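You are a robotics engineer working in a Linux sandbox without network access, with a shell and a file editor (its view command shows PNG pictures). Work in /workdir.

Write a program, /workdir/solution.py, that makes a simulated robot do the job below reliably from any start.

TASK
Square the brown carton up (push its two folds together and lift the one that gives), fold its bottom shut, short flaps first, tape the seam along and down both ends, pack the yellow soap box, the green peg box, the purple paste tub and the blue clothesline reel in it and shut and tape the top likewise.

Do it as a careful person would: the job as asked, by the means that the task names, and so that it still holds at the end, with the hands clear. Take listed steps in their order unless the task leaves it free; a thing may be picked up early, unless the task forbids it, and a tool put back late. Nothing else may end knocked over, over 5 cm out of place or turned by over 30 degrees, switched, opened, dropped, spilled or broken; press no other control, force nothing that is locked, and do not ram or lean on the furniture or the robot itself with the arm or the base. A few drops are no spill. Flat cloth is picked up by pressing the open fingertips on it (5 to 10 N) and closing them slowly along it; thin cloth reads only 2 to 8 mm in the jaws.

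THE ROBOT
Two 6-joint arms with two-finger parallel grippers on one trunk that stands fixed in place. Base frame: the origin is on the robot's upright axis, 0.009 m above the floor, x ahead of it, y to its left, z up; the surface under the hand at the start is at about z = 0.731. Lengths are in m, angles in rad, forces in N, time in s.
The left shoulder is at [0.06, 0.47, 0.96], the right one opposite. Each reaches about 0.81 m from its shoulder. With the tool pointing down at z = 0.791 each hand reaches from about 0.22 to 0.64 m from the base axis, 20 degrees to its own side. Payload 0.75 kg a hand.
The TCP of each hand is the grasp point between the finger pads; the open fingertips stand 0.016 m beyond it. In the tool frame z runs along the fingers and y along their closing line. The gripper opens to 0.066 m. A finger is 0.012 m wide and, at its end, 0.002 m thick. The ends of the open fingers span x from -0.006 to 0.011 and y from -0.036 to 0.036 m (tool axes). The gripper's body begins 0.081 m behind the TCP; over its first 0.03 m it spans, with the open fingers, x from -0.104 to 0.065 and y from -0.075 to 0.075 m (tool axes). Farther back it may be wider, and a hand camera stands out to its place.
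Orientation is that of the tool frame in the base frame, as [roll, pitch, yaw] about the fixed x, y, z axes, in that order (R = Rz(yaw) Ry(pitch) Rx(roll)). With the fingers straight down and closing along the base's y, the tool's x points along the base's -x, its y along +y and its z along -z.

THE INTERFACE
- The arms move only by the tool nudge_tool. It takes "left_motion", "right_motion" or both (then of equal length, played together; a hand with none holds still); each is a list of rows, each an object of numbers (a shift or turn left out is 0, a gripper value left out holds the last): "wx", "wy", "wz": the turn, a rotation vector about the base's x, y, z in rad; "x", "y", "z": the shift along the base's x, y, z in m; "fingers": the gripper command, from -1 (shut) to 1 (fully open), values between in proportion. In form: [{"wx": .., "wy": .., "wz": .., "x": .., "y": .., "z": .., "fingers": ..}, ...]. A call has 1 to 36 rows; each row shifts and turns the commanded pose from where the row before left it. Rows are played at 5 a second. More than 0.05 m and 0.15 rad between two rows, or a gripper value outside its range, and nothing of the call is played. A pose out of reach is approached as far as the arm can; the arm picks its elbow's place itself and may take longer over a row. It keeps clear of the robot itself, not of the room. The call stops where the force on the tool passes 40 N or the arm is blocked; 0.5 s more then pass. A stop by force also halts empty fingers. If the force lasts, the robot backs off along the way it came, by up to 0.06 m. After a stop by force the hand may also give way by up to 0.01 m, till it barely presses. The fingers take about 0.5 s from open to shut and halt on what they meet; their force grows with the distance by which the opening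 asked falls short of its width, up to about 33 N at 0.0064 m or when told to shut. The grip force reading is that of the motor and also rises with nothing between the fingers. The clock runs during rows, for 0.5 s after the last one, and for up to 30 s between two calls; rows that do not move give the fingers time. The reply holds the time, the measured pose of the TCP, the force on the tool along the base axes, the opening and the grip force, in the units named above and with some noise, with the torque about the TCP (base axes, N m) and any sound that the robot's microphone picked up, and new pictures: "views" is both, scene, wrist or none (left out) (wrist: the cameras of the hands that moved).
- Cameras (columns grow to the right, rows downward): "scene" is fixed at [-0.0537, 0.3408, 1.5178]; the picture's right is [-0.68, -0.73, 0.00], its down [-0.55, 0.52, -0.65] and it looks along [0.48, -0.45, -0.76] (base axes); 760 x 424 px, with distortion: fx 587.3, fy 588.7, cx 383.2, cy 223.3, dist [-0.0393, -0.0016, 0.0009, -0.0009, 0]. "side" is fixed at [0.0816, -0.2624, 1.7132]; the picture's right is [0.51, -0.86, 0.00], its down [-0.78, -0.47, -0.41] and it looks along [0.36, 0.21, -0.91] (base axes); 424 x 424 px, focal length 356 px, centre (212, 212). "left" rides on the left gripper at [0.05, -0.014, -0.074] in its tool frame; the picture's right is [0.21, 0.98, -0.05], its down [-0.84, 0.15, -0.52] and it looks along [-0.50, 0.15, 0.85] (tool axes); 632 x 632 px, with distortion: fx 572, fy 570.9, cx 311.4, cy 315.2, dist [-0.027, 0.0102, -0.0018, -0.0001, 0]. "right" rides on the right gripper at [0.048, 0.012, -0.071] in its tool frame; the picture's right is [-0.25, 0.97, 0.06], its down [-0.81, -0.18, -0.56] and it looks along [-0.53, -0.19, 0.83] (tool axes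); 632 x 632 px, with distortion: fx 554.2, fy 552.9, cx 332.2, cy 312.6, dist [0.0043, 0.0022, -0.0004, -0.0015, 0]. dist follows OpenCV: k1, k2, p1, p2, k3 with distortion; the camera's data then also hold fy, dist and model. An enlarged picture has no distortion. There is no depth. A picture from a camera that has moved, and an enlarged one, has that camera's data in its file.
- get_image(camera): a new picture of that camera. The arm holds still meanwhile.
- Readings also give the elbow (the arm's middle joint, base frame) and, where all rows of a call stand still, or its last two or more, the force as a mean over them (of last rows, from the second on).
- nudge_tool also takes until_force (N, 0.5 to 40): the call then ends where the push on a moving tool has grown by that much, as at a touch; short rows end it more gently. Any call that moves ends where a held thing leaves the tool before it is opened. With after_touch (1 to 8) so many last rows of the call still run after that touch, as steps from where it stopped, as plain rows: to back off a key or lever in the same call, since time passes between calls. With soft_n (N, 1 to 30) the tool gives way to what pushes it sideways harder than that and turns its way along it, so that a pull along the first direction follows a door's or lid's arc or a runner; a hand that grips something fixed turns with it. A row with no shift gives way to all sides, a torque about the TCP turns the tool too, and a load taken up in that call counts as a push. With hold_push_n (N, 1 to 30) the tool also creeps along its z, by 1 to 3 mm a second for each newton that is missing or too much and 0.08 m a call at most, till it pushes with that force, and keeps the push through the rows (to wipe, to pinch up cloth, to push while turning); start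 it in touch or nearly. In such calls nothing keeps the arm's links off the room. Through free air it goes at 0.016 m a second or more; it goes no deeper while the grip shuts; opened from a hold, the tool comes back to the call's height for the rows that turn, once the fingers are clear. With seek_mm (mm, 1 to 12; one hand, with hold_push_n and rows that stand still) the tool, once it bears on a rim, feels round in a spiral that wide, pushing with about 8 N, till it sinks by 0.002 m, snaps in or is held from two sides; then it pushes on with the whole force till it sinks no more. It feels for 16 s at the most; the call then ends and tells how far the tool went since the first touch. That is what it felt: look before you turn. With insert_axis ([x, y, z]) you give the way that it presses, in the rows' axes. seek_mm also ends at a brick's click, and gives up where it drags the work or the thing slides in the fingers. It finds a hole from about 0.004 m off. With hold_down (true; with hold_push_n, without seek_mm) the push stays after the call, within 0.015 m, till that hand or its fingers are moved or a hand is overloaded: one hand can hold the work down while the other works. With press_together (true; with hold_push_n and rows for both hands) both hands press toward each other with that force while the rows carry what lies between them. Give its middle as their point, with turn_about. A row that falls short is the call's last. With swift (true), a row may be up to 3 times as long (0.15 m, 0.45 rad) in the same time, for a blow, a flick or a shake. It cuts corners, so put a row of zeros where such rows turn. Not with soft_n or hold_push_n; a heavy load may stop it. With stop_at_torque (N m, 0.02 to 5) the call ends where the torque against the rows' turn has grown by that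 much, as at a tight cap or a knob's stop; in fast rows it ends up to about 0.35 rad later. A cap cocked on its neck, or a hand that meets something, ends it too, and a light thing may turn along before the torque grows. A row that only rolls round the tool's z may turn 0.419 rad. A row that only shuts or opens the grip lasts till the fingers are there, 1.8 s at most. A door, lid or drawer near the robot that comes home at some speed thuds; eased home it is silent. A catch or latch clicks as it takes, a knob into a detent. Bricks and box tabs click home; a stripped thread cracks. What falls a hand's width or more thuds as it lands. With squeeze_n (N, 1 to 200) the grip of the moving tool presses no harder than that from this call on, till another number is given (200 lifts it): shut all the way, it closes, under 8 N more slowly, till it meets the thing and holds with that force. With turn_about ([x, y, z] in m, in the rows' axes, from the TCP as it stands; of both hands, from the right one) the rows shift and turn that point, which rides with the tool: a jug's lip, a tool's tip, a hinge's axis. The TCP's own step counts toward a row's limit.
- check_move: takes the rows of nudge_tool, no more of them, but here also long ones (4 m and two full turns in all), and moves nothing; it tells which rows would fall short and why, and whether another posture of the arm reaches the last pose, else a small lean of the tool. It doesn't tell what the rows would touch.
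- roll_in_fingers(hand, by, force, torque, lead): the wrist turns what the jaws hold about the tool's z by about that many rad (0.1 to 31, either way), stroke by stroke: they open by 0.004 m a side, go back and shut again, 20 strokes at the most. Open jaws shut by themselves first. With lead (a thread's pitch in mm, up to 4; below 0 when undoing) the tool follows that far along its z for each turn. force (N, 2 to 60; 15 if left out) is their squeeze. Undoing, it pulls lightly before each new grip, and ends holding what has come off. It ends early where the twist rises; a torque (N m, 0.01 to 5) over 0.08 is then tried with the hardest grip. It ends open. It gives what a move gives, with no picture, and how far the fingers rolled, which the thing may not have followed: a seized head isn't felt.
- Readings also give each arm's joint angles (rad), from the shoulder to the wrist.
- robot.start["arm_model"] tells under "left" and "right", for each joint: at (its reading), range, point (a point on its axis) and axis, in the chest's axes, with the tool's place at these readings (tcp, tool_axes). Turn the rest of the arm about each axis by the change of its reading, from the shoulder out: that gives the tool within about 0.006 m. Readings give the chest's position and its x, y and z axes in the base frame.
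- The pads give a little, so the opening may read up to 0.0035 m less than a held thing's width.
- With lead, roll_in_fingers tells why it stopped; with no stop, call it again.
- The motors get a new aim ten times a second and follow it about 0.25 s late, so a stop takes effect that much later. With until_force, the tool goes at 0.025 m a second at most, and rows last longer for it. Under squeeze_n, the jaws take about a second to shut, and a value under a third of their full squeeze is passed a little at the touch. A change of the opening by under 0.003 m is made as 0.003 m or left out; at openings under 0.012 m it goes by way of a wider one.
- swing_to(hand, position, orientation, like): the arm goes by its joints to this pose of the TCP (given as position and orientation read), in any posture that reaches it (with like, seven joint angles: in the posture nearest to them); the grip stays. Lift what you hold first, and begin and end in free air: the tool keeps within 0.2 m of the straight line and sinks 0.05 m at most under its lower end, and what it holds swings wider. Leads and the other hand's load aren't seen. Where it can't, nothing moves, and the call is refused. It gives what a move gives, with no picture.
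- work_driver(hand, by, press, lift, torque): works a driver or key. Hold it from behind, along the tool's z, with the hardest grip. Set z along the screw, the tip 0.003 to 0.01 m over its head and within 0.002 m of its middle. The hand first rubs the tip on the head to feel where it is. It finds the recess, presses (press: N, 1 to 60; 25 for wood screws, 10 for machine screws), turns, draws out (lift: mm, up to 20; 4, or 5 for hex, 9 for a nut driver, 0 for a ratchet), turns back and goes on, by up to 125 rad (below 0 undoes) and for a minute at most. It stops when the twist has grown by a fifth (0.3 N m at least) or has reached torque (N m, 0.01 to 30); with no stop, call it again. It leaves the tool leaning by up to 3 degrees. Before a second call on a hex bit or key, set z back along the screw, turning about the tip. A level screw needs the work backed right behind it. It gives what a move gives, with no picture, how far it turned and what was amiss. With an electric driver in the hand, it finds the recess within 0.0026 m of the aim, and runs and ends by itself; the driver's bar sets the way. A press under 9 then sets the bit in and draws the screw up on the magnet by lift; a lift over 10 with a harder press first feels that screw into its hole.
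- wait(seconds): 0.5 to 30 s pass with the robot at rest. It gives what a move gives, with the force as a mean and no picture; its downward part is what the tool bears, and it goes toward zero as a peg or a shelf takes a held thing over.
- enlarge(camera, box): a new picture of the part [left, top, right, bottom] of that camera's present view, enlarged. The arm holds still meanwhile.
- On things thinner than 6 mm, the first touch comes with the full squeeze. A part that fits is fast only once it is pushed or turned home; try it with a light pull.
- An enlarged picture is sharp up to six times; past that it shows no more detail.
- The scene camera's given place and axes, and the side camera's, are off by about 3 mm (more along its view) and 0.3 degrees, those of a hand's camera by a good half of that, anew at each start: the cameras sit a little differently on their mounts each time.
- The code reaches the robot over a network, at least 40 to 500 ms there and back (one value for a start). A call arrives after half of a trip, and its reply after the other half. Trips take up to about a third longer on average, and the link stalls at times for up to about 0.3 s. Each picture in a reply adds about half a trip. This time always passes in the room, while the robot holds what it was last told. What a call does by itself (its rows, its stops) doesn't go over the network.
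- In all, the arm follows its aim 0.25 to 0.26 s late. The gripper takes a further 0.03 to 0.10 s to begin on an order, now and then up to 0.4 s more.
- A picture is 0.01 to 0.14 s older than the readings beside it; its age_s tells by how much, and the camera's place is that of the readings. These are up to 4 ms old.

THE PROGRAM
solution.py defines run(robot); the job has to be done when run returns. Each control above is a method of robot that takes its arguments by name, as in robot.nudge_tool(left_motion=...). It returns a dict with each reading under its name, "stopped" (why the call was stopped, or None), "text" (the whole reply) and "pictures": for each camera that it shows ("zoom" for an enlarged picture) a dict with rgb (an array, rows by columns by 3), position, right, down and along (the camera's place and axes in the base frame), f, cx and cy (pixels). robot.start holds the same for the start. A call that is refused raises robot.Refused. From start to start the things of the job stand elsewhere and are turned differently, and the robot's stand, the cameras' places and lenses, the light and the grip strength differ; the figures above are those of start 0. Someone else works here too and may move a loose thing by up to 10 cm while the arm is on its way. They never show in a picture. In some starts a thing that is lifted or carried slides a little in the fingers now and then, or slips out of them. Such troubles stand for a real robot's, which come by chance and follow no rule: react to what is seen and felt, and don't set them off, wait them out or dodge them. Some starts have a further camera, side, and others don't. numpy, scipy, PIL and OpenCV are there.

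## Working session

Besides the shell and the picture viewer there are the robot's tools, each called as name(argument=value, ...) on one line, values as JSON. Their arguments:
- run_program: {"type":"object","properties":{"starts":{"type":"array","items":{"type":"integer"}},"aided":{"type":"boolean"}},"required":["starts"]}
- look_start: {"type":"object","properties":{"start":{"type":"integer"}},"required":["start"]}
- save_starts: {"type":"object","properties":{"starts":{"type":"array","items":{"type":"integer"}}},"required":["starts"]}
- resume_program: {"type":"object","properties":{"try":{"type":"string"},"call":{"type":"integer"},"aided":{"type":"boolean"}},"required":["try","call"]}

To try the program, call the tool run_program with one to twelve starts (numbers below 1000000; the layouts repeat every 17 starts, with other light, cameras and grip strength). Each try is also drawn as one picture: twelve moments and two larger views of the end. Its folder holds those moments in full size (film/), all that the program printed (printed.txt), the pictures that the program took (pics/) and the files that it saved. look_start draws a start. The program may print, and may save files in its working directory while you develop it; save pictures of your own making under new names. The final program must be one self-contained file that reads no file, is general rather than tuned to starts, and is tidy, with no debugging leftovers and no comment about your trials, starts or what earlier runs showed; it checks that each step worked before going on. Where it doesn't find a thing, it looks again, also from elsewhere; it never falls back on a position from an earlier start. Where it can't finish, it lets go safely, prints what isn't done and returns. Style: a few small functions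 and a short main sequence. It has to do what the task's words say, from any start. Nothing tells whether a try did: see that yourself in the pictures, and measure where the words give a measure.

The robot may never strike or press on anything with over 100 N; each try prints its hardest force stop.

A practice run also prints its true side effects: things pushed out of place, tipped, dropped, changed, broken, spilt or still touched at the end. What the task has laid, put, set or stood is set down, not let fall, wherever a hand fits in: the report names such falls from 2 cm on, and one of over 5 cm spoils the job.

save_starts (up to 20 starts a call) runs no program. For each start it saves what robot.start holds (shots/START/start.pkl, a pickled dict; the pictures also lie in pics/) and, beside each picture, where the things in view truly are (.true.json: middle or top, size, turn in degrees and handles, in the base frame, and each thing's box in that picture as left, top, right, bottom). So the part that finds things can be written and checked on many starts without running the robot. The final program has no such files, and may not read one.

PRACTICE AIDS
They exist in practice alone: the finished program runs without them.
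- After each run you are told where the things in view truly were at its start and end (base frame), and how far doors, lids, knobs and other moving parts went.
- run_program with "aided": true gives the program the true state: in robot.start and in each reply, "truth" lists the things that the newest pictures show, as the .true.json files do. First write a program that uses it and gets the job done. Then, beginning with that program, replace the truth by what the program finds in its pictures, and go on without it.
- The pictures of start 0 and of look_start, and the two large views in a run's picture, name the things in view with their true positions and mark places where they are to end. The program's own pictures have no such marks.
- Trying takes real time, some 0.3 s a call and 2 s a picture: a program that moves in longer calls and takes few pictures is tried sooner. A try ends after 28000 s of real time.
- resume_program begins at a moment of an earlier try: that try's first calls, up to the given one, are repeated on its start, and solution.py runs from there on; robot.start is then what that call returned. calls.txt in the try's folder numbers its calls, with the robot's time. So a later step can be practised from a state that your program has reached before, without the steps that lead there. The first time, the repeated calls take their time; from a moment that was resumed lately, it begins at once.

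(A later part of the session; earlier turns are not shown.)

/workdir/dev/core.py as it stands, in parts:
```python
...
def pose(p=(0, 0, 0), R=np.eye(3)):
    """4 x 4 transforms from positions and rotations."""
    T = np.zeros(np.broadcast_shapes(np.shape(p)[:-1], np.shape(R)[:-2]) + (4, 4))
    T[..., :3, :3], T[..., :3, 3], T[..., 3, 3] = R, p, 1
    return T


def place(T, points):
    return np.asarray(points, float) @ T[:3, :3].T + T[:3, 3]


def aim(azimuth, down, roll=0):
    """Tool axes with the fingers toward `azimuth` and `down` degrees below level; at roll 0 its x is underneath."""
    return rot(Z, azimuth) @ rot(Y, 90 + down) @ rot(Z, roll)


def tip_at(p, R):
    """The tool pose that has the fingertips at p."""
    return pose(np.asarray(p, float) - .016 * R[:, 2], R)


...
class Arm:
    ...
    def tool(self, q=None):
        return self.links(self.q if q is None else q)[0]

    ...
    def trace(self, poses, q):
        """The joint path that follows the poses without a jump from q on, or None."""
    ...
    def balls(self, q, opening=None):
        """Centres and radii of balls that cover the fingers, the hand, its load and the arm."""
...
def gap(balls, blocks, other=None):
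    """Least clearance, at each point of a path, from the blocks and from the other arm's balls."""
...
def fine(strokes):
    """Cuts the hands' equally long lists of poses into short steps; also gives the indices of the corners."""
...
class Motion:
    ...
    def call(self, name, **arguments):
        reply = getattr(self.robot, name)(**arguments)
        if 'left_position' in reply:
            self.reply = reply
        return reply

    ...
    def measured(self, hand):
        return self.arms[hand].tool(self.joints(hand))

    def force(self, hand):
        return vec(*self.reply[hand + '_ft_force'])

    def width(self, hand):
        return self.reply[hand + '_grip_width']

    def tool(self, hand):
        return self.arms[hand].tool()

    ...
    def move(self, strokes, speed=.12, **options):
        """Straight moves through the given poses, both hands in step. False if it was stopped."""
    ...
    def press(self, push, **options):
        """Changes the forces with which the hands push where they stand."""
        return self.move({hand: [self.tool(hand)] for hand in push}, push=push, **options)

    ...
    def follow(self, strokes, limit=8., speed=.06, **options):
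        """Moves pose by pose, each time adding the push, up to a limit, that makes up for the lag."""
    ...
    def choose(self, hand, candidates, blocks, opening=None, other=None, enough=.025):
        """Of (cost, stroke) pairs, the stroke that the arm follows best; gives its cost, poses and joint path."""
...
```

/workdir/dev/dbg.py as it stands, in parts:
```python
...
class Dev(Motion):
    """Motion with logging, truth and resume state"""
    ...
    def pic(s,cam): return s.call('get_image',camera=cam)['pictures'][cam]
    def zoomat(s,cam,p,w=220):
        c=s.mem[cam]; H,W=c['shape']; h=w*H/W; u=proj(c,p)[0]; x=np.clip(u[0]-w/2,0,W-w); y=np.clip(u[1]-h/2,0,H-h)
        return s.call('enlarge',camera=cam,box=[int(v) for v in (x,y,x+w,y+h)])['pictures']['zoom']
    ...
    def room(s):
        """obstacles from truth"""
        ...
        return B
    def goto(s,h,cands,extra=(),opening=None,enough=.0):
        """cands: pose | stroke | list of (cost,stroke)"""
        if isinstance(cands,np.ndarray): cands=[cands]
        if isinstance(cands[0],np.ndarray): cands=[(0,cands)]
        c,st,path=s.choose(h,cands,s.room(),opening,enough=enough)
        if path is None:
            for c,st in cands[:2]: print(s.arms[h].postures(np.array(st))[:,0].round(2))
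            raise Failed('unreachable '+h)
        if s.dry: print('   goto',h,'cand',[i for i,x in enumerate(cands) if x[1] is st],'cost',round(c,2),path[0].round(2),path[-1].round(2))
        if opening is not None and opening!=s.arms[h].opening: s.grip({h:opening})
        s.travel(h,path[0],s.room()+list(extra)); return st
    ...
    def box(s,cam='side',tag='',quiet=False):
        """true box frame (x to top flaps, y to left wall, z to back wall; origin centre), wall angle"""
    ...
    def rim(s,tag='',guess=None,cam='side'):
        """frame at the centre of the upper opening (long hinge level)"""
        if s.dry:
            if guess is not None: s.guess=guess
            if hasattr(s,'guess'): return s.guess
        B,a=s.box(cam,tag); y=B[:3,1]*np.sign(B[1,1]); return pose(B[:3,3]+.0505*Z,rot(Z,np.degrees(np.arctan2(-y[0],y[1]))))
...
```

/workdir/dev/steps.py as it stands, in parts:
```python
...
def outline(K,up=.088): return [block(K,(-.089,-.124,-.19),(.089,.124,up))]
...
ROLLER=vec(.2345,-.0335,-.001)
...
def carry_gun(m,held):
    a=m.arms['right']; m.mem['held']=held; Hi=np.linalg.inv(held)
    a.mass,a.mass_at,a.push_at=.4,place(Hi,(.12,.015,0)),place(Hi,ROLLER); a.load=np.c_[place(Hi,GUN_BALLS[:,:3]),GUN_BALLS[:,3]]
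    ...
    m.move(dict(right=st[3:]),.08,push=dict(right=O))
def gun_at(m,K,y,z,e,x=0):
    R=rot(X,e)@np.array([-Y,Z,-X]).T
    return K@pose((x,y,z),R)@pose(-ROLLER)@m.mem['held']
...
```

resume_program(try="047_start5", call=132, aided=true)

```text
start 5: the program ran to its end; ended at 570 s after 66 calls; force stops 0; side effects: parcel back bottom is still touched; parcel front bottom is still touched; parcel gun is still touched; picture: runs/048_start5/film.png
truly, at the start (base frame, m): brown carton middle [0.429, -0.085, 0.744], turned -92.0 degrees; yellow soap box middle [0.455, 0.213, 0.772], turned 85.0 degrees; brown carton inside top [0.385, -0.084, 0.831], turned -92.0 degrees; green peg box middle [0.558, 0.206, 0.774], turned -37.0 degrees; purple paste tub middle [0.629, 0.265, 0.774], turned 51.0 degrees; blue clothesline reel middle [0.656, 0.163, 0.774], turned 21.0 degrees; goods board middle [0.553, 0.207, 0.749], turned -85.0 degrees; brown carton left bottom flap middle [0.341, -0.047, 0.751], turned to 0.0 degrees (shut 90.0, open 0.0); brown carton front bottom flap middle [0.336, -0.082, 0.744], turned to 0.0 degrees (shut 90.0, open 0.0); brown carton back bottom flap middle [0.329, -0.252, 0.754], turned to 0.0 degrees (shut 90.0, open 0.0); brown carton left wall middle [0.431, -0.05, 0.751], turned to 2.0 degrees (shut 90.0, open 0.0); brown carton right bottom flap middle [0.332, -0.287, 0.747], turned to -0.0 degrees (shut 90.0, open 0.0); brown carton back wall middle [0.423, -0.255, 0.754], turned to 178.0 degrees (shut 90.0, open 0.0); brown carton left top flap middle [0.52, -0.054, 0.751], turned to 0.0 degrees (shut 90.0, open 0.0); brown carton front top flap middle [0.523, -0.089, 0.744], turned to 0.0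 degrees (shut 90.0, open 0.0); brown carton back top flap middle [0.517, -0.259, 0.754], turned to 0.0 degrees (shut 90.0, open 0.0)
truly, at the end (base frame, m): brown carton middle [0.311, -0.154, 0.879], turned -72.0 degrees; yellow soap box middle [0.455, 0.213, 0.772], turned 85.0 degrees; brown carton inside top [0.393, -0.128, 0.923], turned -72.0 degrees; green peg box middle [0.558, 0.206, 0.774], turned -37.0 degrees; purple paste tub middle [0.629, 0.265, 0.774], turned 51.0 degrees; blue clothesline reel middle [0.656, 0.163, 0.774], turned 21.0 degrees; brown carton left bottom flap middle [0.369, -0.056, 0.922], turned to 94.7 degrees (shut 90.0, open 0.0); red tape gun middle [0.384, -0.117, 1.085], turned -79.0 degrees; brown carton left wall middle [0.357, -0.015, 0.879], turned to 87.7 degrees (shut 90.0, open 0.0); brown carton front bottom flap middle [0.352, -0.141, 0.929], turned to 90.4 degrees (shut 90.0, open 0.0); brown carton back bottom flap middle [0.437, -0.12, 0.929], turned to 90.4 degrees (shut 90.0, open 0.0); brown carton back wall middle [0.478, -0.107, 0.879], turned to 92.3 degrees (shut 90.0, open 0.0); brown carton left top flap middle [0.357, -0.015, 0.789], turned to -0.0 degrees (shut 90.0, open 0.0); brown carton right bottom flap middle [0.42, -0.205, 0.922], turned to 94.3 degrees (shut 90.0, open 0.0); brown carton front top flap middle [0.311, -0.154, 0.785], turned to 0.9 degrees (shut 90.0, open 0.0); brown carton back top flap middle [0.478, -0.107, 0.785], turned to 0.1 degrees (shut 90.0, open 0.0)
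truly, parts that move: brown carton left bottom flap turns from 90 (shut) to 0 (open) degrees: 0 at the start, 0 to 155 on the way, 94.7 at the end; brown carton front bottom flap turns from 90 (shut) to 0 (open) degrees: 0 at the start, 0 to 90.4 on the way, 90.4 at the end; brown carton back bottom flap turns from 90 (shut) to 0 (open) degrees: 0 at the start, -2.7 to 90.4 on the way, 90.4 at the end; brown carton left wall turns from 90 (shut) to 0 (open) degrees: 2 at the start, 2 to 90.3 on the way, 87.7 at the end; brown carton right bottom flap turns from 90 (shut) to 0 (open) degrees: -0 at the start, -0 to 154.6 on the way, 94.3 at the end; brown carton back wall turns from 90 (shut) to 0 (open) degrees: 178 at the start, 89.7 to 178 on the way, 92.3 at the end; brown carton left top flap turns from 90 (shut) to 0 (open) degrees: 0 at the start, 0 to 0 on the way, -0 at the end; brown carton front top flap turns from 90 (shut) to 0 (open) degrees: 0 at the start, 0 to 1.9 on the way, 0.9 at the end
   133 free a 87.7 [ 397 -132  879] yaw17 tilt0 B: f0 b0 l95 r94 T: f1 b1 l-0 | l[  7 286 119] P[0 0 0] r[ 25  96 110] P[0 0 0]
   142 pinch a 87.7 [ 396 -132  879] yaw17 tilt0 B: f0 b0 l95 r94 T: b0 l-0 r-0 | l[88 97 70] P[ 0  0 -2] r[-83 -97  69] P[0 0 0]
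   148 40 a 87.7 [ 395 -131  879] yaw18 tilt0 B: f39 b38 l95 r94 T: b0 l-0 r-0 | l[46 97 55] P[-2  0 -3] r[-41 -97  54] P[ 1  0 -1]
   154 80 a 87.7 [ 395 -132  879] yaw18 tilt0 B: f80 b79 l95 r94 T: f1 l-0 r-0 | l[22 96 15] P[-2 -1 -3] r[-16 -97  13] P[ 1 -1 -3]
   160 closed a 87.7 [ 395 -133  879] yaw18 tilt0 B: f47 b47 l95 r94 T: f1 l-0 r-0 | l[ 31 146  53] P[0 0 0] r[ -26 -144   51] P[0 0 0]
   170 held a 87.7 [ 395 -133  879] yaw18 tilt0 B: f90 b90 l95 r94 T: f1 l-0 r-0 | l[ 0 84 11] P[  0   0 -10] r[ -26 -144   51] P[0 0 0]
rel [ 0.062   0.0039 -0.0049] 0.0221
   181 gun a 87.7 [ 396 -133  879] yaw18 tilt0 B: f90 b90 l95 r94 T: f1 b0 l-0 | l[ 0 83 11] P[  0   0 -10] r[ -82 -356  -22] P[0 0 0]
   183 pre a 87.7 [ 395 -133  879] yaw18 tilt0 B: f90 b90 l95 r94 T: f1 l-0 | l[ 1 83 11] P[  0   0 -10] r[  24 -202  131] P[0 0 0]
      roller [   6. -175.  -44.] handle err [ 0. -2.  1.] centre in gun [93. 19.  6.] True w 0.0218 F [ 6. -0. -2.]
   186 near a 87.7 [ 395 -133  879] yaw18 tilt0 B: f90 b90 l95 r94 T: f1 l-0 | l[ 1 83 11] P[  0   0 -10] r[  21 -165  123] P[-2  0 -3]
      roller [  -1. -137.  -51.] handle err [ 1. -3. -0.] centre in gun [94. 20.  5.] True w 0.0218 F [-4. -1. -4.]
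   188 wall a 87.7 [ 395 -133  879] yaw18 tilt0 B: f90 b90 l95 r94 T: f1 l-0 | l[ 1 83 11] P[  0   0 -10] r[  21 -163  122] P[-2  2 -3]
      roller [  -2. -135.  -52.] handle err [ 1. -2.  1.] centre in gun [93. 19.  6.] True w 0.0218 F [-5. -5. -4.]
   190 up a 87.7 [ 396 -133  879] yaw18 tilt0 B: f90 b90 l95 r94 T: f1 b0 l-0 | l[ 0 83 11] P[  0   0 -10] r[  21 -159  165] P[-2  2 -3]
      roller [  -2. -133.   -9.] handle err [ 1. -2.  1.] centre in gun [93. 19.  5.] True w 0.0218 F [-0. -3. -7.]
   194 corner a 87.7 [ 396 -133  879] yaw18 tilt0 B: f90 b90 l95 r94 T: f1 b0 l-0 | l[ 0 83 11] P[  0   0 -10] r[  22 -128  170] P[ -2   0 -10]
      roller [  -8. -133.   -5.] handle err [ 1. -2.  0.] centre in gun [94. 19.  5.] True w 0.0218 F [-5. -5. -5.]
   196 top a 87.7 [ 394 -130  879] yaw18 tilt0 B: f90 b90 l95 r94 T: f1 b0 l-0 | l[ 0 80 10] P[  0   0 -10] r[ 21  54 170] P[ -2   0 -10]
      roller [-4. -5.  5.] handle err [-0.  3. -7.] centre in gun [94. 25.  4.] True w 0.0235 F [-4. -5. -2.]
```

```bash
cd /workdir
dev/m 2 1 '*zoom*.png'
```

```text
(no output)
```

View /workdir/pics/a.png

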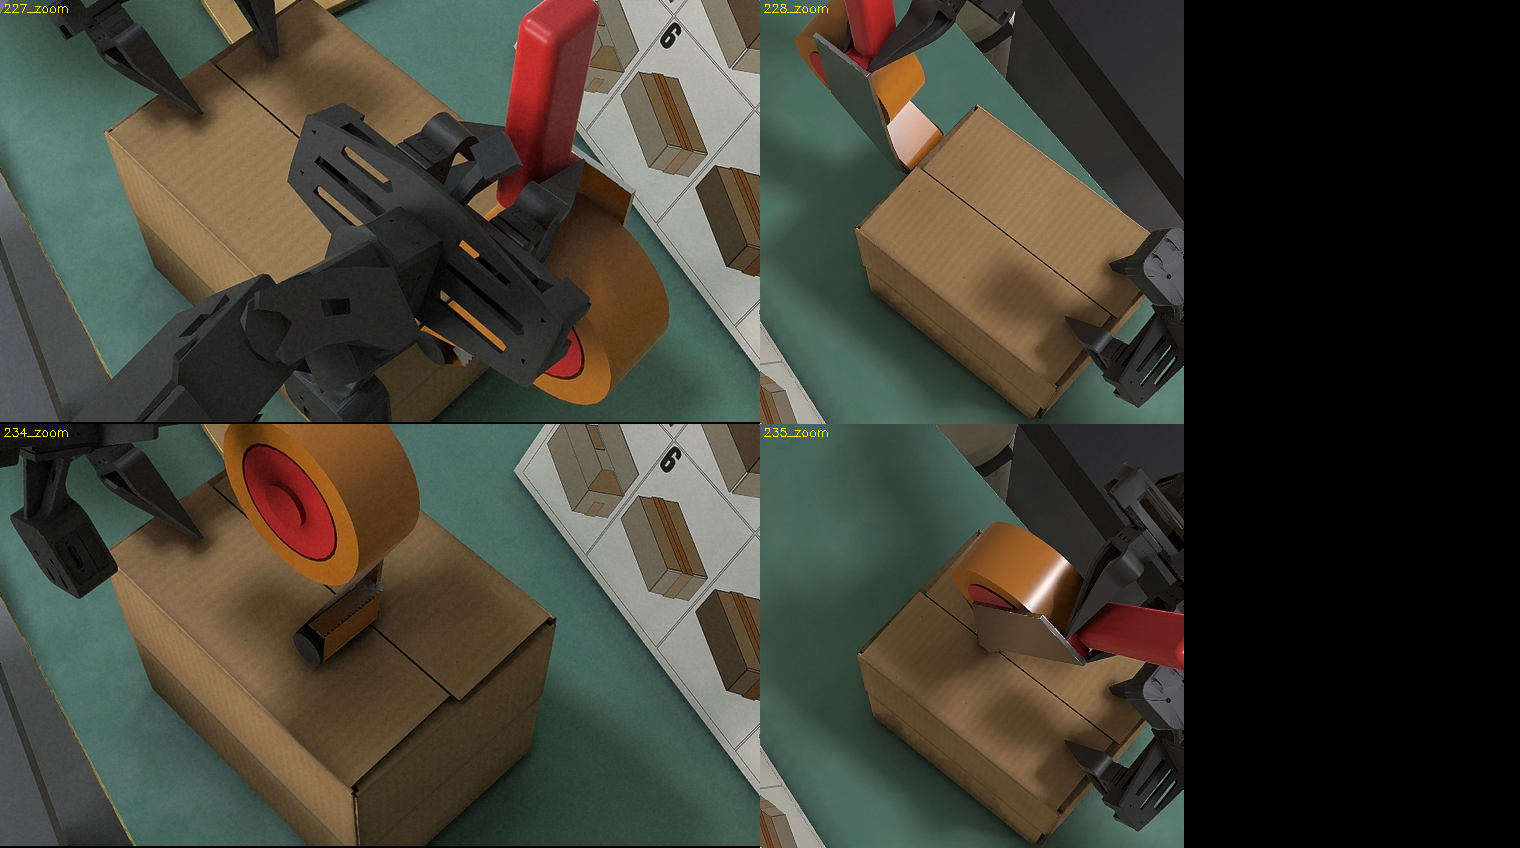

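```bash
cd /workdir && cat >> dev/steps.py <<'E'
def true_gun(m):
    """gun frame in the tool from truth (handle + centre)"""
    t=m.T['red tape gun']; T=m.measured('right'); Gi=m.mem['held']@np.linalg.inv(T)
    h,c=place(Gi,t['handles'][0]),place(Gi,t['centre']); d=c-h-vec(.0936,.0165,0)
    D=pose(h,Rotation.from_rotvec((0,-d[2]/.0936,d[1]/.0936)).as_matrix())
    return np.linalg.inv(D)@m.mem['held']
def roller(m,K):
    H=true_gun(m); G=np.linalg.inv(K)@m.measured('right')@np.linalg.inv(H)
    print('      roller',(place(G,ROLLER)*1e3).round(),'e',round(np.degrees(np.arctan2(-G[2,0],-G[1,0]))),'alpha',round(np.degrees(np.arctan2(H[0,2],-H[2,2]))),'twist',round(np.degrees(H[0,1]),1),'w',m.width('right'),'F',(K[:3,:3].T@m.force('right')).round())
E
cat > solution.py <<'E'
import sys; sys.path.insert(0,'/workdir/dev')
from steps import *
def run(robot):
    m=Dev(robot,('048',183))
    K=m.rim('free',guess=pose((.395,-.133,.9295),rot(Z,18)))
    if not m.dry: carry_gun(m,true_gun(m))
    def see(tag,zoom=True):
        m.box(quiet=True); print(m.n,tag,end=''); roller(m,K)
        if zoom: m.zoomat('side',place(K,(0,-.05,0)),170)
    g=lambda *a: gun_at(m,K,*a)
    m.follow(dict(right=[g(-.16,-.05,88),g(-.15,-.05,88),g(-.138,-.05,88)]),3); see('near',False); b=m.arms['right'].push.copy()
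    N=lambda y,z: dict(right=b+K[:3,:3]@vec(0,y,z))
    m.press(dict(left=-16*Z))
    for f in (3,6,9): m.move(dict(right=[g(-.1345,-.05,88)]),.03,push=N(f,0)); m.call('wait',seconds=1); see(f,False)
    m.move(dict(right=[g(-.1345,0,88)]),.03); see('up'); m.pic('right')
    m.move(dict(right=[g(-.1345,.012,88)]),.03,push=N(4,0))
    m.move(dict(right=[g(-.115,.0145,85)]),.03,push=N(2,-5)); see('corner')
    m.move(dict(right=[g(-.07,.0145,60),g(0,.0145,60)]),.04,push=N(0,-14)); see('top')
    m.move(dict(right=[g(-.08,.0145,60)]),.04); see('back')
    m.move(dict(right=[g(-.1,.0145,30)]),.04,push=N(0,-8)); m.move(dict(right=[g(-.07,.0145,30)]),.04); see('low')
    m.box()
E
dev/d 5 048 183
```

```text
(no output)
```

resume_program(try="048_start5", call=183, aided=true)

```text
start 5: the program ran to its end; ended at 591 s after 34 calls; force stops 0; side effects: parcel back bottom is still touched; parcel front bottom is still touched; parcel gun is still touched; picture: runs/049_start5/film.png
truly, at the start (base frame, m): brown carton middle [0.429, -0.085, 0.744], turned -92.0 degrees; yellow soap box middle [0.455, 0.213, 0.772], turned 85.0 degrees; brown carton inside top [0.385, -0.084, 0.831], turned -92.0 degrees; green peg box middle [0.558, 0.206, 0.774], turned -37.0 degrees; purple paste tub middle [0.629, 0.265, 0.774], turned 51.0 degrees; blue clothesline reel middle [0.656, 0.163, 0.774], turned 21.0 degrees; goods board middle [0.553, 0.207, 0.749], turned -85.0 degrees; brown carton left bottom flap middle [0.341, -0.047, 0.751], turned to 0.0 degrees (shut 90.0, open 0.0); brown carton front bottom flap middle [0.336, -0.082, 0.744], turned to 0.0 degrees (shut 90.0, open 0.0); brown carton back bottom flap middle [0.329, -0.252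, 0.754], turned to 0.0 degrees (shut 90.0, open 0.0); brown carton left wall middle [0.431, -0.05, 0.751], turned to 2.0 degrees (shut 90.0, open 0.0); brown carton right bottom flap middle [0.332, -0.287, 0.747], turned to -0.0 degrees (shut 90.0, open 0.0); brown carton back wall middle [0.423, -0.255, 0.754], turned to 178.0 degrees (shut 90.0, open 0.0); brown carton left top flap middle [0.52, -0.054, 0.751], turned to 0.0 degrees (shut 90.0, open 0.0); brown carton front top flap middle [0.523, -0.089, 0.744], turned to 0.0 degrees (shut 90.0, open 0.0); brown carton back top flap middle [0.517, -0.259, 0.754], turned to 0.0 degrees (shut 90.0, open 0.0)
truly, at the end (base frame, m): brown carton middle [0.314, -0.156, 0.879], turned -72.0 degrees; yellow soap box middle [0.455, 0.213, 0.772], turned 85.0 degrees; brown carton inside top [0.397, -0.129, 0.923], turned -72.0 degrees; green peg box middle [0.558, 0.206, 0.774], turned -37.0 degrees; purple paste tub middle [0.629, 0.265, 0.774], turned 51.0 degrees; blue clothesline reel middle [0.656, 0.163, 0.774], turned 21.0 degrees; brown carton left bottom flap middle [0.372, -0.058, 0.922], turned to 94.7 degrees (shut 90.0, open 0.0); red tape gun middle [0.41, -0.139, 1.062], turned -82.0 degrees; brown carton left wall middle [0.36, -0.017, 0.879], turned to 87.7 degrees (shut 90.0, open 0.0); brown carton back bottom flap middle [0.44, -0.122, 0.929], turned to 90.4 degrees (shut 90.0, open 0.0); brown carton front bottom flap middle [0.355, -0.143, 0.929], turned to 90.4 degrees (shut 90.0, open 0.0); brown carton back wall middle [0.481, -0.109, 0.879], turned to 92.3 degrees (shut 90.0, open 0.0); brown carton left top flap middle [0.36, -0.017, 0.789], turned to -0.0 degrees (shut 90.0, open 0.0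); brown carton right bottom flap middle [0.424, -0.207, 0.922], turned to 94.3 degrees (shut 90.0, open 0.0); brown carton back top flap middle [0.48, -0.109, 0.785], turned to 1.7 degrees (shut 90.0, open 0.0); brown carton front top flap middle [0.314, -0.156, 0.785], turned to -0.8 degrees (shut 90.0, open 0.0)
truly, parts that move: brown carton left bottom flap turns from 90 (shut) to 0 (open) degrees: 0 at the start, 0 to 94.9 on the way, 94.7 at the end; brown carton front bottom flap turns from 90 (shut) to 0 (open) degrees: 0 at the start, 0 to 90.4 on the way, 90.4 at the end; brown carton back bottom flap turns from 90 (shut) to 0 (open) degrees: 0 at the start, 0 to 90.4 on the way, 90.4 at the end; brown carton left wall turns from 90 (shut) to 0 (open) degrees: 2 at the start, 2 to 87.7 on the way, 87.7 at the end; brown carton right bottom flap turns from 90 (shut) to 0 (open) degrees: -0 at the start, -0 to 94.4 on the way, 94.3 at the end; brown carton back wall turns from 90 (shut) to 0 (open) degrees: 178 at the start, 92.3 to 178 on the way, 92.3 at the end; brown carton left top flap turns from 90 (shut) to 0 (open) degrees: 0 at the start, 0 to 0 on the way, -0 at the end; brown carton front top flap turns from 90 (shut) to 0 (open) degrees: 0 at the start, -0.8 to 0.9 on the way, -0.8 at the end
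   184 free a 87.7 [ 395 -133  879] yaw18 tilt0 B: f90 b90 l95 r94 T: f1 l-0 | l[ 1 83 11] P[  0   0 -10] r[  24 -202  131] P[0 0 0]
188 near      roller [  -6. -140.  -54.] e 88 alpha 20 twist 0.1 w 0.0218 F [-3. -2. -3.]
192 3      roller [  -4. -137.  -54.] e 88 alpha 20 twist 0.3 w 0.0218 F [-5. -6. -4.]
195 6      roller [  -6. -137.  -55.] e 86 alpha 20 twist 1.9 w 0.0221 F [-5. -5. -2.]
198 9      roller [  -4. -138.  -56.] e 83 alpha 20 twist 6.4 w 0.0232 F [-4. -5. -3.]
   [199] TXT None ['heard: rip']
200 up      roller [  -3. -139.   -4.] e 83 alpha 20 twist 7.3 w 0.0235 F [ 1. -6. -6.]
   [204] TXT None ['heard: rip']
205 corner      roller [   4. -113.   14.] e 85 alpha 21 twist 0.6 w 0.0218 F [-3. -4.  4.]
   [207] TXT None ['heard: rip, rip']
208 top      roller [-15. -35.  14.] e 48 alpha 16 twist 10.6 w 0.0246 F [-2. -6.  4.]
211 back      roller [ -22. -109.   15.] e 48 alpha 15 twist 11.1 w 0.0246 F [4. 5. 6.]
   [214] TXT None ['heard: rip']
215 low      roller [  -4. -103.   16.] e 32 alpha 17 twist 1.0 w 0.0221 F [ -4. -18.  10.]
   217  a 87.7 [ 397 -132  879] yaw18 tilt0 B: f90 b90 l95 r94 T: f-1 b2 l-0 | l[15 87 10] P[  0   0 -16] r[ 41  25 135] P[ -2   0 -10]
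```

```bash
cd /workdir && dev/m 3 1 '*zoom*.png' '*right.png'
```

```text
(no output)
```

View /workdir/pics/a.png

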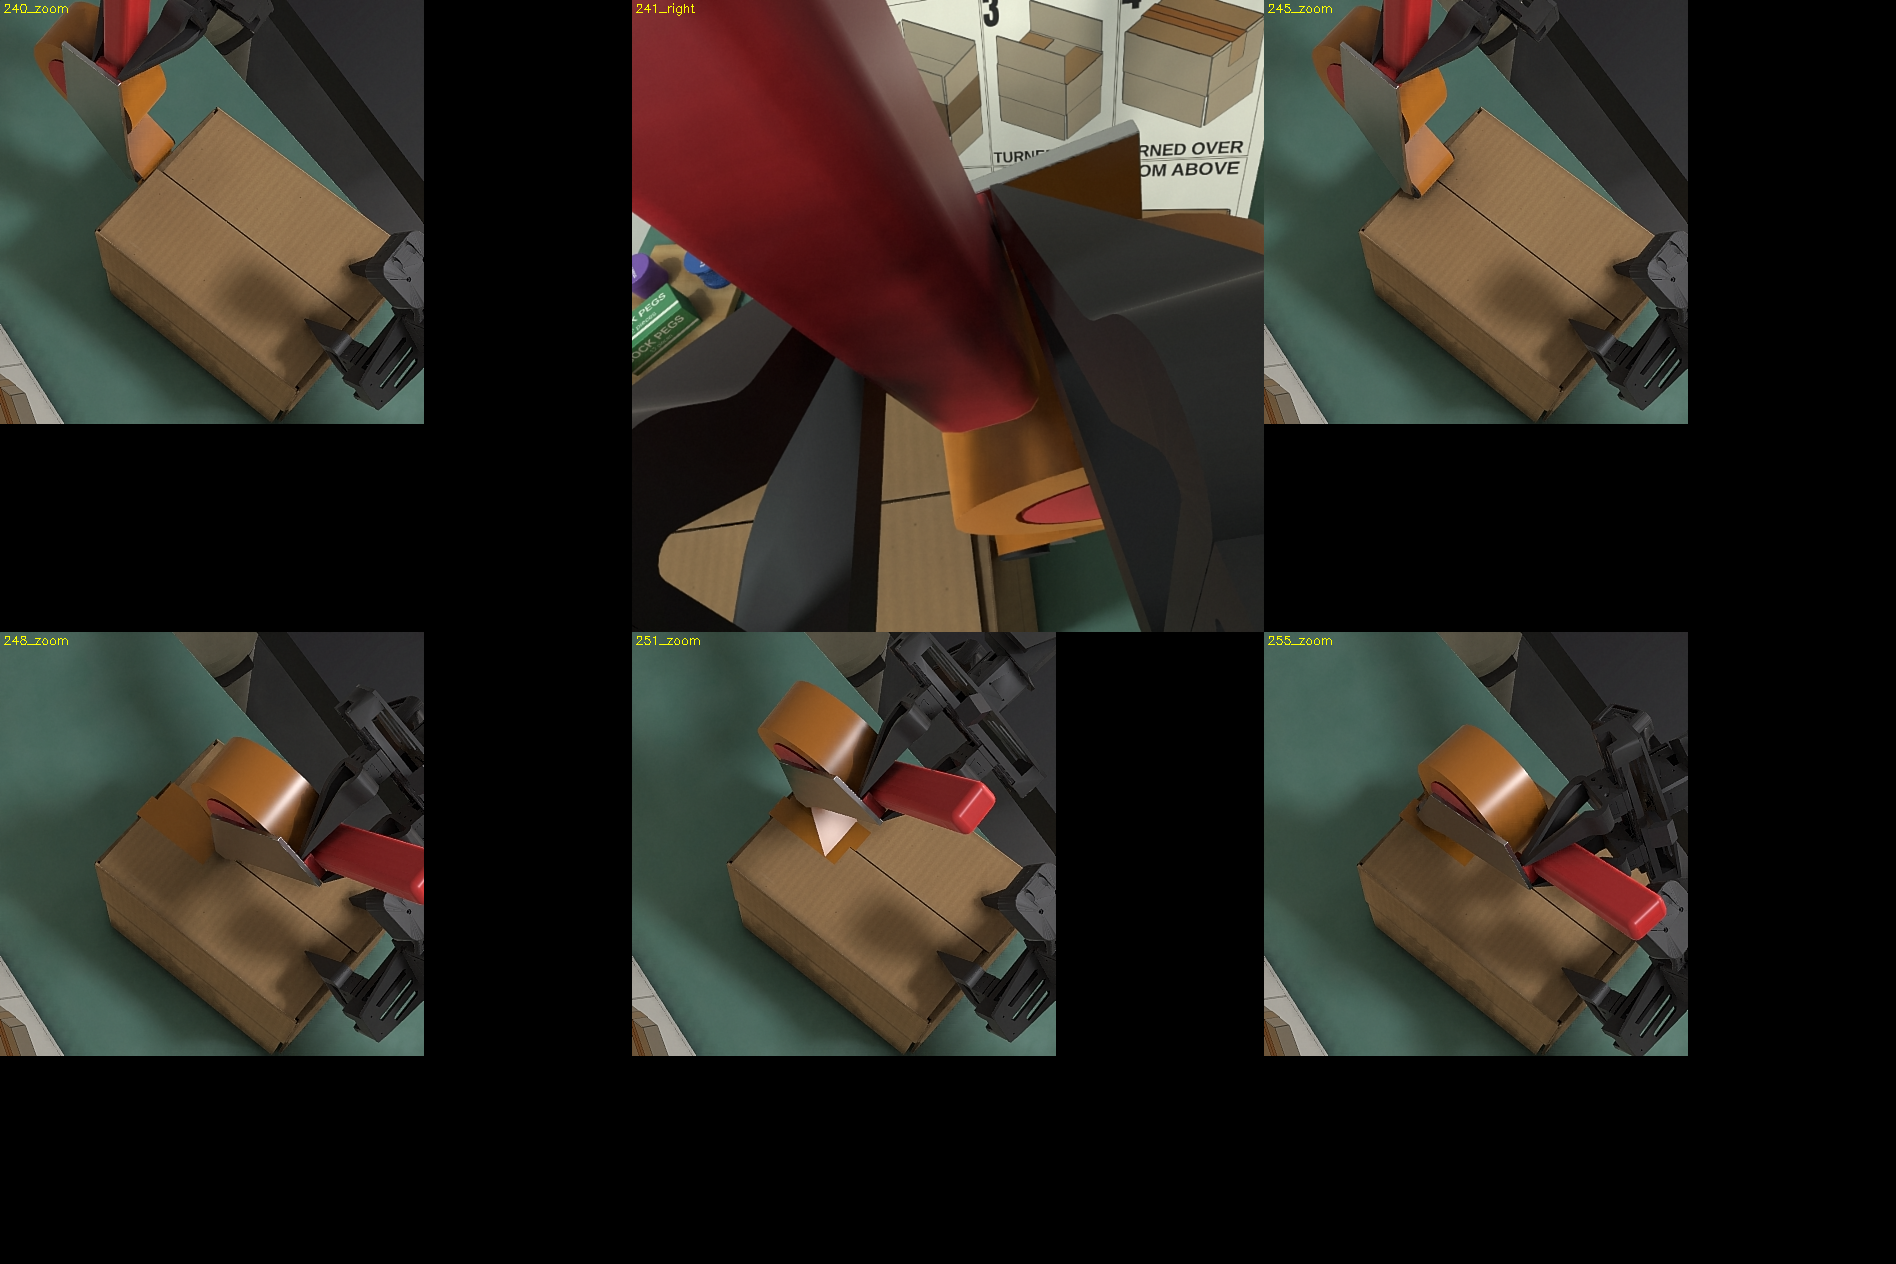

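```bash
cd /workdir
cat > solution.py <<'E'
import sys; sys.path.insert(0,'/workdir/dev')
from steps import *
def run(robot):
    m=Dev(robot,('048',183))
    K=m.rim('free',guess=pose((.395,-.133,.9295),rot(Z,18)))
    if not m.dry: carry_gun(m,true_gun(m))
    def see(tag,*cams):
        m.box(quiet=True); print(m.n,tag,end=''); roller(m,K)
        for c in cams: m.zoomat(c,place(K,(0,.03,-.02)),170 if c=='side' else 300)
    g=lambda *a: gun_at(m,K,*a)
    m.follow(dict(right=[g(-.16,-.055,88),g(-.15,-.055,88),g(-.139,-.055,88)]),3); see('near'); b=m.arms['right'].push.copy()
    N=lambda y,z: dict(right=b+K[:3,:3]@vec(0,y,z))
    m.move(dict(right=[g(-.136,-.055,88)]),.03,push=N(3,0)); see(3)
    m.move(dict(right=[g(-.136,0,88)]),.03); see('up')
    m.move(dict(right=[g(-.134,.014,88)]),.03,push=N(2,1))
    m.move(dict(right=[g(-.115,.0145,85)]),.03,push=N(2,-2)); see('corner')
    m.move(dict(right=[g(-.07,.0145,70),g(-.02,.0145,70)]),.04,push=N(2,-4)); see('top')
    m.move(dict(left=[pose(.04*Z+.02*K[:3,1])@m.tool('left')]),.05,push=dict(left=O)); m.box(tag='left off')
    def hold(turn,down): return [K@tip_at((.06,.04,z),aim(-90+turn,down,0)) for z in (.04,.006)]
    H=m.goto('left',hold(-45,38),outline(K,.005),0); m.move(dict(left=H[1:]),.04); m.press(dict(left=-10*Z)); m.box(tag='aside')
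    m.move(dict(right=[g(.06,.0145,50),g(.118,.0145,38)]),.04); see('end','side')
    m.move(dict(right=[g(.13,.011,37),g(.136,0,36)]),.03,push=N(0,-2)); see('over')
    m.move(dict(right=[g(.136,-.01,36)]),.03,push=N(-3,-2))
    m.move(dict(right=[g(.136,-.055,36)]),.03); see('down','scene'); m.box()
    for e in (44,52,60): m.move(dict(right=[g(.136,-.06,e)]),.03); see(e)
    see('cut?','scene')
    m.move(dict(right=[g(.165,-.06,65)]),.03,push=N(0,0)); see('away','scene')
    m.move(dict(right=[g(.17,-.02,70)]),.03); see('away','scene'); m.box()
E
dev/d 5 048 183
```

```text
[[-0.71  1.03  0.43 -0.88   nan  1.33]
 [-0.71  1.08  0.43 -0.89   nan  1.37]]
  File "/workdir/dev/dry.py", line 37, in <module>
    runpy.run_path('/workdir/solution.py')['run'](Fake(int(sys.argv[1]),sys.argv[2:] or None))
  File "/workdir/solution.py", line 20, in run
    H=m.goto('left',hold(-45,38),outline(K,.005),0); m.move(dict(left=H[1:]),.04); m.press(dict(left=-10*Z)); m.box(tag='aside')
  File "/workdir/dev/dbg.py", line 70, in goto
    raise Failed('unreachable '+h)
core.Failed: unreachable left
```

```bash
cd /workdir && cat >> dev/steps.py <<'E'
def swept(m,h,poses):
    a=m.arms[h]; path=a.trace(fine({h:[a.tool()]+poses})[0][h],a.q)[::3]; c,r=a.balls(path)
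    return c.reshape(1,-1,3),np.tile(r,len(c))-.01
E
python3 - <<'E'
s=open('dev/dbg.py').read()
s=s.replace("opening=None,enough=.0):","opening=None,enough=.0,other=None):").replace("s.choose(h,cands,s.room(),opening,enough=enough)","s.choose(h,cands,s.room(),opening,other,enough)")
s=s.replace("path[0].round(2),path[-1].round(2))","path[0].round(2),path[-1].round(2),'gap',gap(s.arms[h].balls(path,opening),s.room(),other).min().round(3))")
open('dev/dbg.py','w').write(s)
s=open('solution.py').read()
s=s.replace("def hold(turn,down): return [K@tip_at((.06,.04,z),aim(-90+turn,down,0)) for z in (.04,.006)]","def hold(y,turn,down,roll): return [K@tip_at((.066,y,z),aim(-90+turn,down,roll)) for z in (.04,.006)]")
s=s.replace("m.goto('left',hold(-45,38),outline(K,.005),0)","m.goto('left',[(c[0]*10+abs(c[2]-40)/20,hold(*c)) for c in P((.06,.09),(-15,-25,-35,-45),(20,30,40),(90,-90,45,-45))],outline(K,.005),0,.02,swept(m,'right',[g(.06,.0145,50),g(.136,.0145,38),g(.136,-.06,36),g(.136,-.06,60)]))")
open('solution.py','w').write(s)
E
dev/d 5 048 183
```

```text
  File "/workdir/dev/dry.py", line 37, in <module>
    runpy.run_path('/workdir/solution.py')['run'](Fake(int(sys.argv[1]),sys.argv[2:] or None))
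  File "/workdir/solution.py", line 20, in run
    H=m.goto('left',[(c[0]*10+abs(c[2]-40)/20,hold(*c)) for c in P((.06,.09),(-15,-25,-35,-45),(20,30,40),(90,-90,45,-45))],outline(K,.005),0,.02,swept(m,'right',[g(.06,.0145,50),g(.136,.0145,38),g(.1
TypeError: 'NoneType' object is not subscriptable
```

```bash
cd /workdir && python3 - <<'E'
s=open('dev/steps.py').read()
s=s.replace("def gun_at(m,K,y,z,e,x=0):\n    R=rot(X,e)","def gun_at(m,K,y,z,e,lean=0,x=0):\n    R=rot(Y,-lean)@rot(X,e)")
open('dev/steps.py','w').write(s)
s=open('solution.py').read()
a=s.index("    def hold(")
s=s[:a]+'''    m.move(dict(left=[pose((.03,.2,.1))@m.tool('left')]))
    m.move(dict(right=[g(.06,.0145,60),g(.118,.0145,48,3)]),.04); see('end','side'); m.box()
    m.move(dict(right=[g(.13,.011,45,6),g(.137,0,42,8)]),.03,push=N(0,-2)); see('over')
    m.follow(dict(right=[g(.137,z,40,10) for z in (-.01,-.025,-.04,-.055)]),6); see('down','scene'); m.box()
    for e in (48,56,64): m.follow(dict(right=[g(.137+(e-48)*.0004,-.055,e,10)]),6); see(e)
    see('cut?','scene'); m.box()
    m.move(dict(right=[g(.165,-.06,70,10)]),.03,push=N(0,0)); see('away','scene')
    m.move(dict(right=[g(.17,-.02,75,10)]),.03); see('away','scene'); m.box()
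'''
open('solution.py','w').write(s)
E
dev/d 5 048 183
```

```text
(no output)
```

resume_program(try="048_start5", call=183, aided=true)

```text
start 5: the program ran to its end; ended at 602 s after 46 calls; force stops 0; side effects: parcel gun is still touched; picture: runs/050_start5/film.png
truly, at the start (base frame, m): brown carton middle [0.429, -0.085, 0.744], turned -92.0 degrees; yellow soap box middle [0.455, 0.213, 0.772], turned 85.0 degrees; brown carton inside top [0.385, -0.084, 0.831], turned -92.0 degrees; green peg box middle [0.558, 0.206, 0.774], turned -37.0 degrees; purple paste tub middle [0.629, 0.265, 0.774], turned 51.0 degrees; blue clothesline reel middle [0.656, 0.163, 0.774], turned 21.0 degrees; goods board middle [0.553, 0.207, 0.749], turned -85.0 degrees; brown carton left bottom flap middle [0.341, -0.047, 0.751], turned to 0.0 degrees (shut 90.0, open 0.0); brown carton front bottom flap middle [0.336, -0.082, 0.744], turned to 0.0 degrees (shut 90.0, open 0.0); brown carton back bottom flap middle [0.329, -0.252, 0.754], turned to 0.0 degrees (shut 90.0, open 0.0); brown carton left wall middle [0.431, -0.05, 0.751], turned to 2.0 degrees (shut 90.0, open 0.0); brown carton right bottom flap middle [0.332, -0.287, 0.747], turned to -0.0 degrees (shut 90.0, open 0.0); brown carton back wall middle [0.423, -0.255, 0.754], turned to 178.0 degrees (shut 90.0, open 0.0); brown carton left top flap middle [0.52, -0.054, 0.751], turned to 0.0 degrees (shut 90.0, open 0.0); brown carton front top flap middle [0.523, -0.089, 0.744], turned to 0.0 degrees (shut 90.0, open 0.0); brown carton back top flap middle [0.517, -0.259, 0.754], turned to 0.0 degrees (shut 90.0, open 0.0)
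truly, at the end (base frame, m): brown carton middle [0.314, -0.164, 0.879], turned -71.0 degrees; yellow soap box middle [0.455, 0.213, 0.772], turned 85.0 degrees; brown carton inside top [0.396, -0.136, 0.923], turned -71.0 degrees; green peg box middle [0.558, 0.206, 0.774], turned -37.0 degrees; purple paste tub middle [0.629, 0.265, 0.774], turned 51.0 degrees; blue clothesline reel middle [0.656, 0.163, 0.774], turned 21.0 degrees; red tape gun middle [0.318, 0.012, 1.052], turned -42.0 degrees; brown carton left bottom flap middle [0.37, -0.065, 0.922], turned to 94.6 degrees (shut 90.0, open 0.0); brown carton left wall middle [0.358, -0.024, 0.879], turned to 87.7 degrees (shut 90.0, open 0.0); brown carton front bottom flap middle [0.355, -0.15, 0.929], turned to 90.3 degrees (shut 90.0, open 0.0); brown carton back bottom flap middle [0.439, -0.129, 0.929], turned to 90.4 degrees (shut 90.0, open 0.0); brown carton left top flap middle [0.358, -0.024, 0.789], turned to -0.0 degrees (shut 90.0, open 0.0); brown carton back wall middle [0.48, -0.115, 0.879], turned to 92.3 degrees (shut 90.0, open 0.0); brown carton right bottom flap middle [0.424, -0.214, 0.922], turned to 94.3 degrees (shut 90.0, open 0.0); brown carton front top flap middle [0.314, -0.164, 0.785], turned to 0.9 degrees (shut 90.0, open 0.0); goods board middle [0.553, 0.207, 0.749], turned -85.0 degrees
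truly, parts that move: brown carton left bottom flap turns from 90 (shut) to 0 (open) degrees: 0 at the start, 0 to 94.7 on the way, 94.6 at the end; brown carton front bottom flap turns from 90 (shut) to 0 (open) degrees: 0 at the start, 0 to 90.4 on the way, 90.3 at the end; brown carton back bottom flap turns from 90 (shut) to 0 (open) degrees: 0 at the start, 0 to 90.4 on the way, 90.4 at the end; brown carton left wall turns from 90 (shut) to 0 (open) degrees: 2 at the start, 2 to 87.7 on the way, 87.7 at the end; brown carton right bottom flap turns from 90 (shut) to 0 (open) degrees: -0 at the start, -0 to 94.3 on the way, 94.3 at the end; brown carton back wall turns from 90 (shut) to 0 (open) degrees: 178 at the start, 92.3 to 178 on the way, 92.3 at the end; brown carton left top flap turns from 90 (shut) to 0 (open) degrees: 0 at the start, 0 to 0 on the way, -0 at the end; brown carton front top flap turns from 90 (shut) to 0 (open) degrees: 0 at the start, 0 to 0.9 on the way, 0.9 at the end
   184 free a 87.7 [ 395 -133  879] yaw18 tilt0 B: f90 b90 l95 r94 T: f1 l-0 | l[ 1 83 11] P[  0   0 -10] r[  24 -202  131] P[0 0 0]
188 near      roller [  -5. -142.  -58.] e 88 alpha 20 twist 0.3 w 0.0218 F [-4. -2. -3.]
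190 3      roller [  -4. -137.  -57.] e 88 alpha 20 twist 0.4 w 0.0218 F [-5. -3. -3.]
192 up      roller [   1. -135.    3.] e 88 alpha 20 twist 0.4 w 0.0218 F [ 0. -3. -6.]
195 corner      roller [  -3. -109.   14.] e 86 alpha 20 twist 0.7 w 0.0218 F [-5. -3. -3.]
   [196] TXT None ['heard: rip, rip, rip']
197 top      roller [ -1. -15.  14.] e 70 alpha 20 twist 0.4 w 0.0218 F [-2. -4. -0.]
   199 left off a 87.7 [ 396 -133  879] yaw18 tilt0 B: f90 b90 l95 r94 T: f1 b0 l-0 | l[ -0 104  46] P[0 0 0] r[ 24  15 188] P[-1  2 -5]
   [201] TXT None ['heard: rip, rip, rip']
202 end      roller [-10. 130.   7.] e 49 alpha 20 twist 0.6 w 0.0218 F [-3. -7. -4.]
   204  a 87.7 [ 395 -134  879] yaw18 tilt0 B: f90 b90 l95 r94 T: f1 l-0 | l[ 90 288 144] P[0 0 0] r[  9 222 159] P[-1  2 -5]
206 over      roller [ -5. 141.  -6.] e 43 alpha 20 twist -0.1 w 0.0218 F [ -4. -11.  -4.]
211 down      roller [ -3. 138. -56.] e 41 alpha 19 twist -0.3 w 0.0218 F [ 2.  1. -2.]
   213  a 87.7 [ 395 -134  879] yaw18 tilt0 B: f90 b90 l95 r94 T: f1 b0 l-0 | l[ 90 288 144] P[0 0 0] r[  3 250  83] P[ 0 -1 -2]
215 48      roller [  0. 138. -64.] e 48 alpha 20 twist -0.2 w 0.0218 F [ 4. 11. -7.]
217 56      roller [  1. 140. -56.] e 56 alpha 20 twist -0.1 w 0.0218 F [ 4.  9. -6.]
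219 64      roller [ -2. 144. -55.] e 63 alpha 20 twist 0.3 w 0.0218 F [ 4.  9. -5.]
220 cut?      roller [ -2. 144. -55.] e 63 alpha 20 twist 0.3 w 0.0218 F [ 4.  9. -5.]
   222  a 87.7 [ 397 -139  879] yaw19 tilt0 B: f90 b90 l95 r94 T: f1 b0 l-0 | l[ 94 292 144] P[0 0 0] r[ -2 200 116] P[-1 -1  0]
224 away      roller [ -2. 165. -64.] e 69 alpha 20 twist 0.3 w 0.0218 F [ 4.  9. -5.]
227 away      roller [ -5. 172. -25.] e 74 alpha 20 twist 0.3 w 0.0218 F [ 3.  7. -5.]
   229  a 87.7 [ 397 -139  879] yaw19 tilt0 B: f90 b90 l95 r94 T: f1 l-0 | l[ 94 292 144] P[0 0 0] r[ -5 195 152] P[-1  0 -1]
```

```bash
cd /workdir && dev/m 3 .8 '*zoom*.png'
```

```text
(no output)
```

View /workdir/pics/a.png

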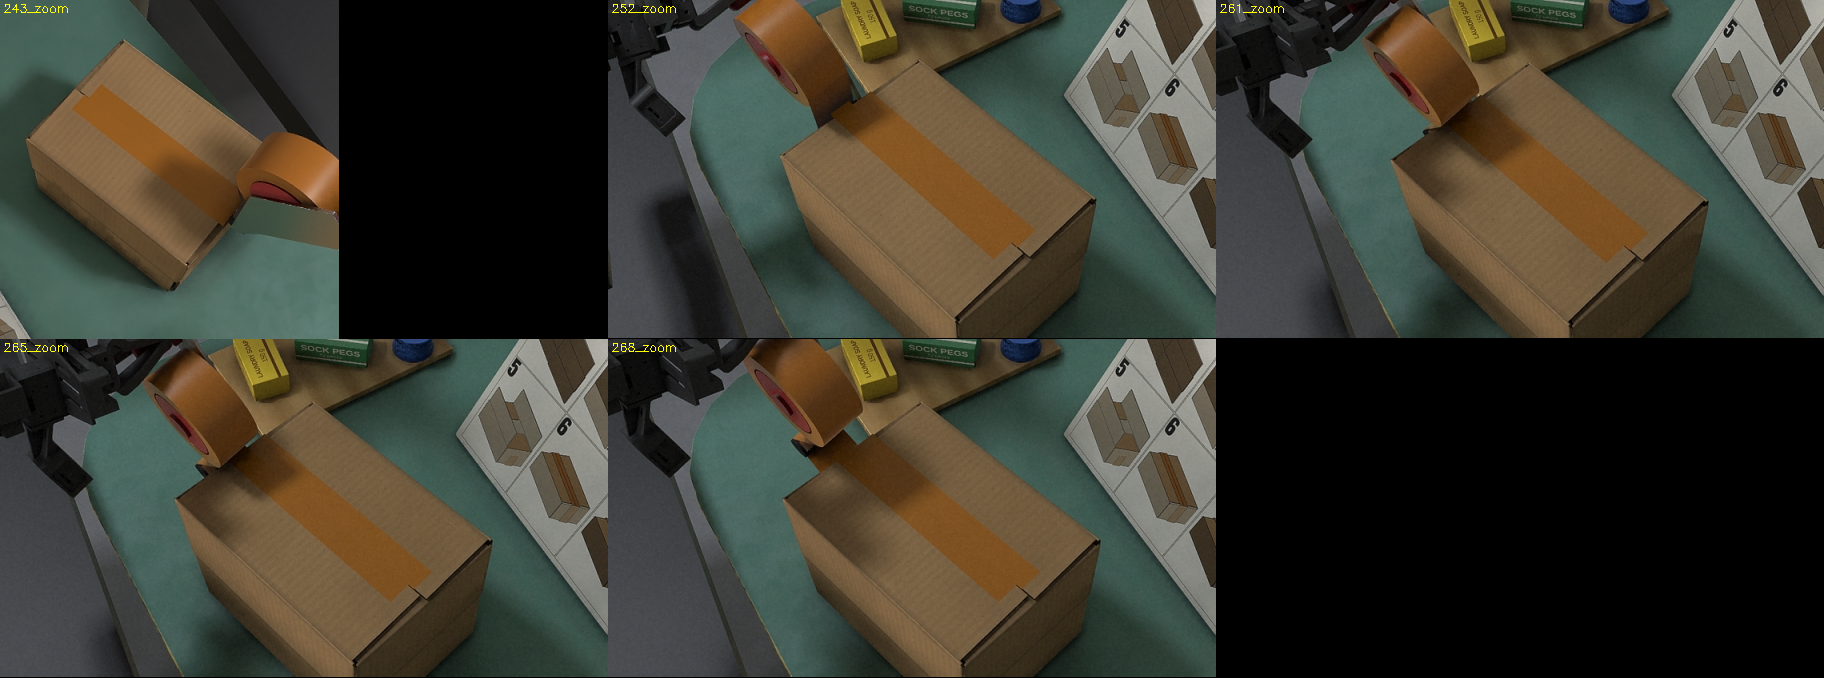

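```bash
cd /workdir
cat > solution.py <<'E'
import sys; sys.path.insert(0,'/workdir/dev')
from steps import *
def run(robot):
    m=Dev(robot,('050',199))
    K=m.rim('free',guess=pose((.395,-.133,.9295),rot(Z,18)))
    def see(tag,*cams):
        m.box(quiet=True); print(m.n,tag,end=''); roller(m,K)
        for c in cams: m.zoomat(c,place(K,(0,.03,-.02)),170 if c=='side' else 300)
    g=lambda *a: gun_at(m,K,*a); N=lambda y,z: dict(right=K[:3,:3]@vec(0,y,z))
    m.move(dict(left=[pose((.03,.2,.1))@m.tool('left')]))
    m.move(dict(right=[g(.07,.0145,70)]),.04); see('top')
    for e in (85,100,110,120,130,140,150):
        m.move(dict(right=[g(.07,.0145+max(0,e-140)*.0004,e)]),.04,push=N(0,-5))
        if e>115: see(e)
    m.press(N(0,-10)); see('hard','side')
    m.move(dict(right=[g(.08,.05,140)]),.03,push=N(0,0)); m.move(dict(right=[g(.1,.07,90)]),.05); see('away','side','scene')
    for z in (.11,.15,.2): m.move(dict(right=[g(.1,z,90)]),.05)
    see('far','side','scene'); m.box()
E
dev/d 5 050 199
```

```text
DRY right [ 0.82 -0.18  2.16  1.27 -0.32  2.53]
[[ 0.71 -0.17  2.27  0.56 -0.3  -2.91]]
  File "/workdir/dev/dry.py", line 37, in <module>
    runpy.run_path('/workdir/solution.py')['run'](Fake(int(sys.argv[1]),sys.argv[2:] or None))
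  File "/workdir/solution.py", line 13, in run
    raise Failed('a pose is out of reach')
core.Failed: a pose is out of reach
```

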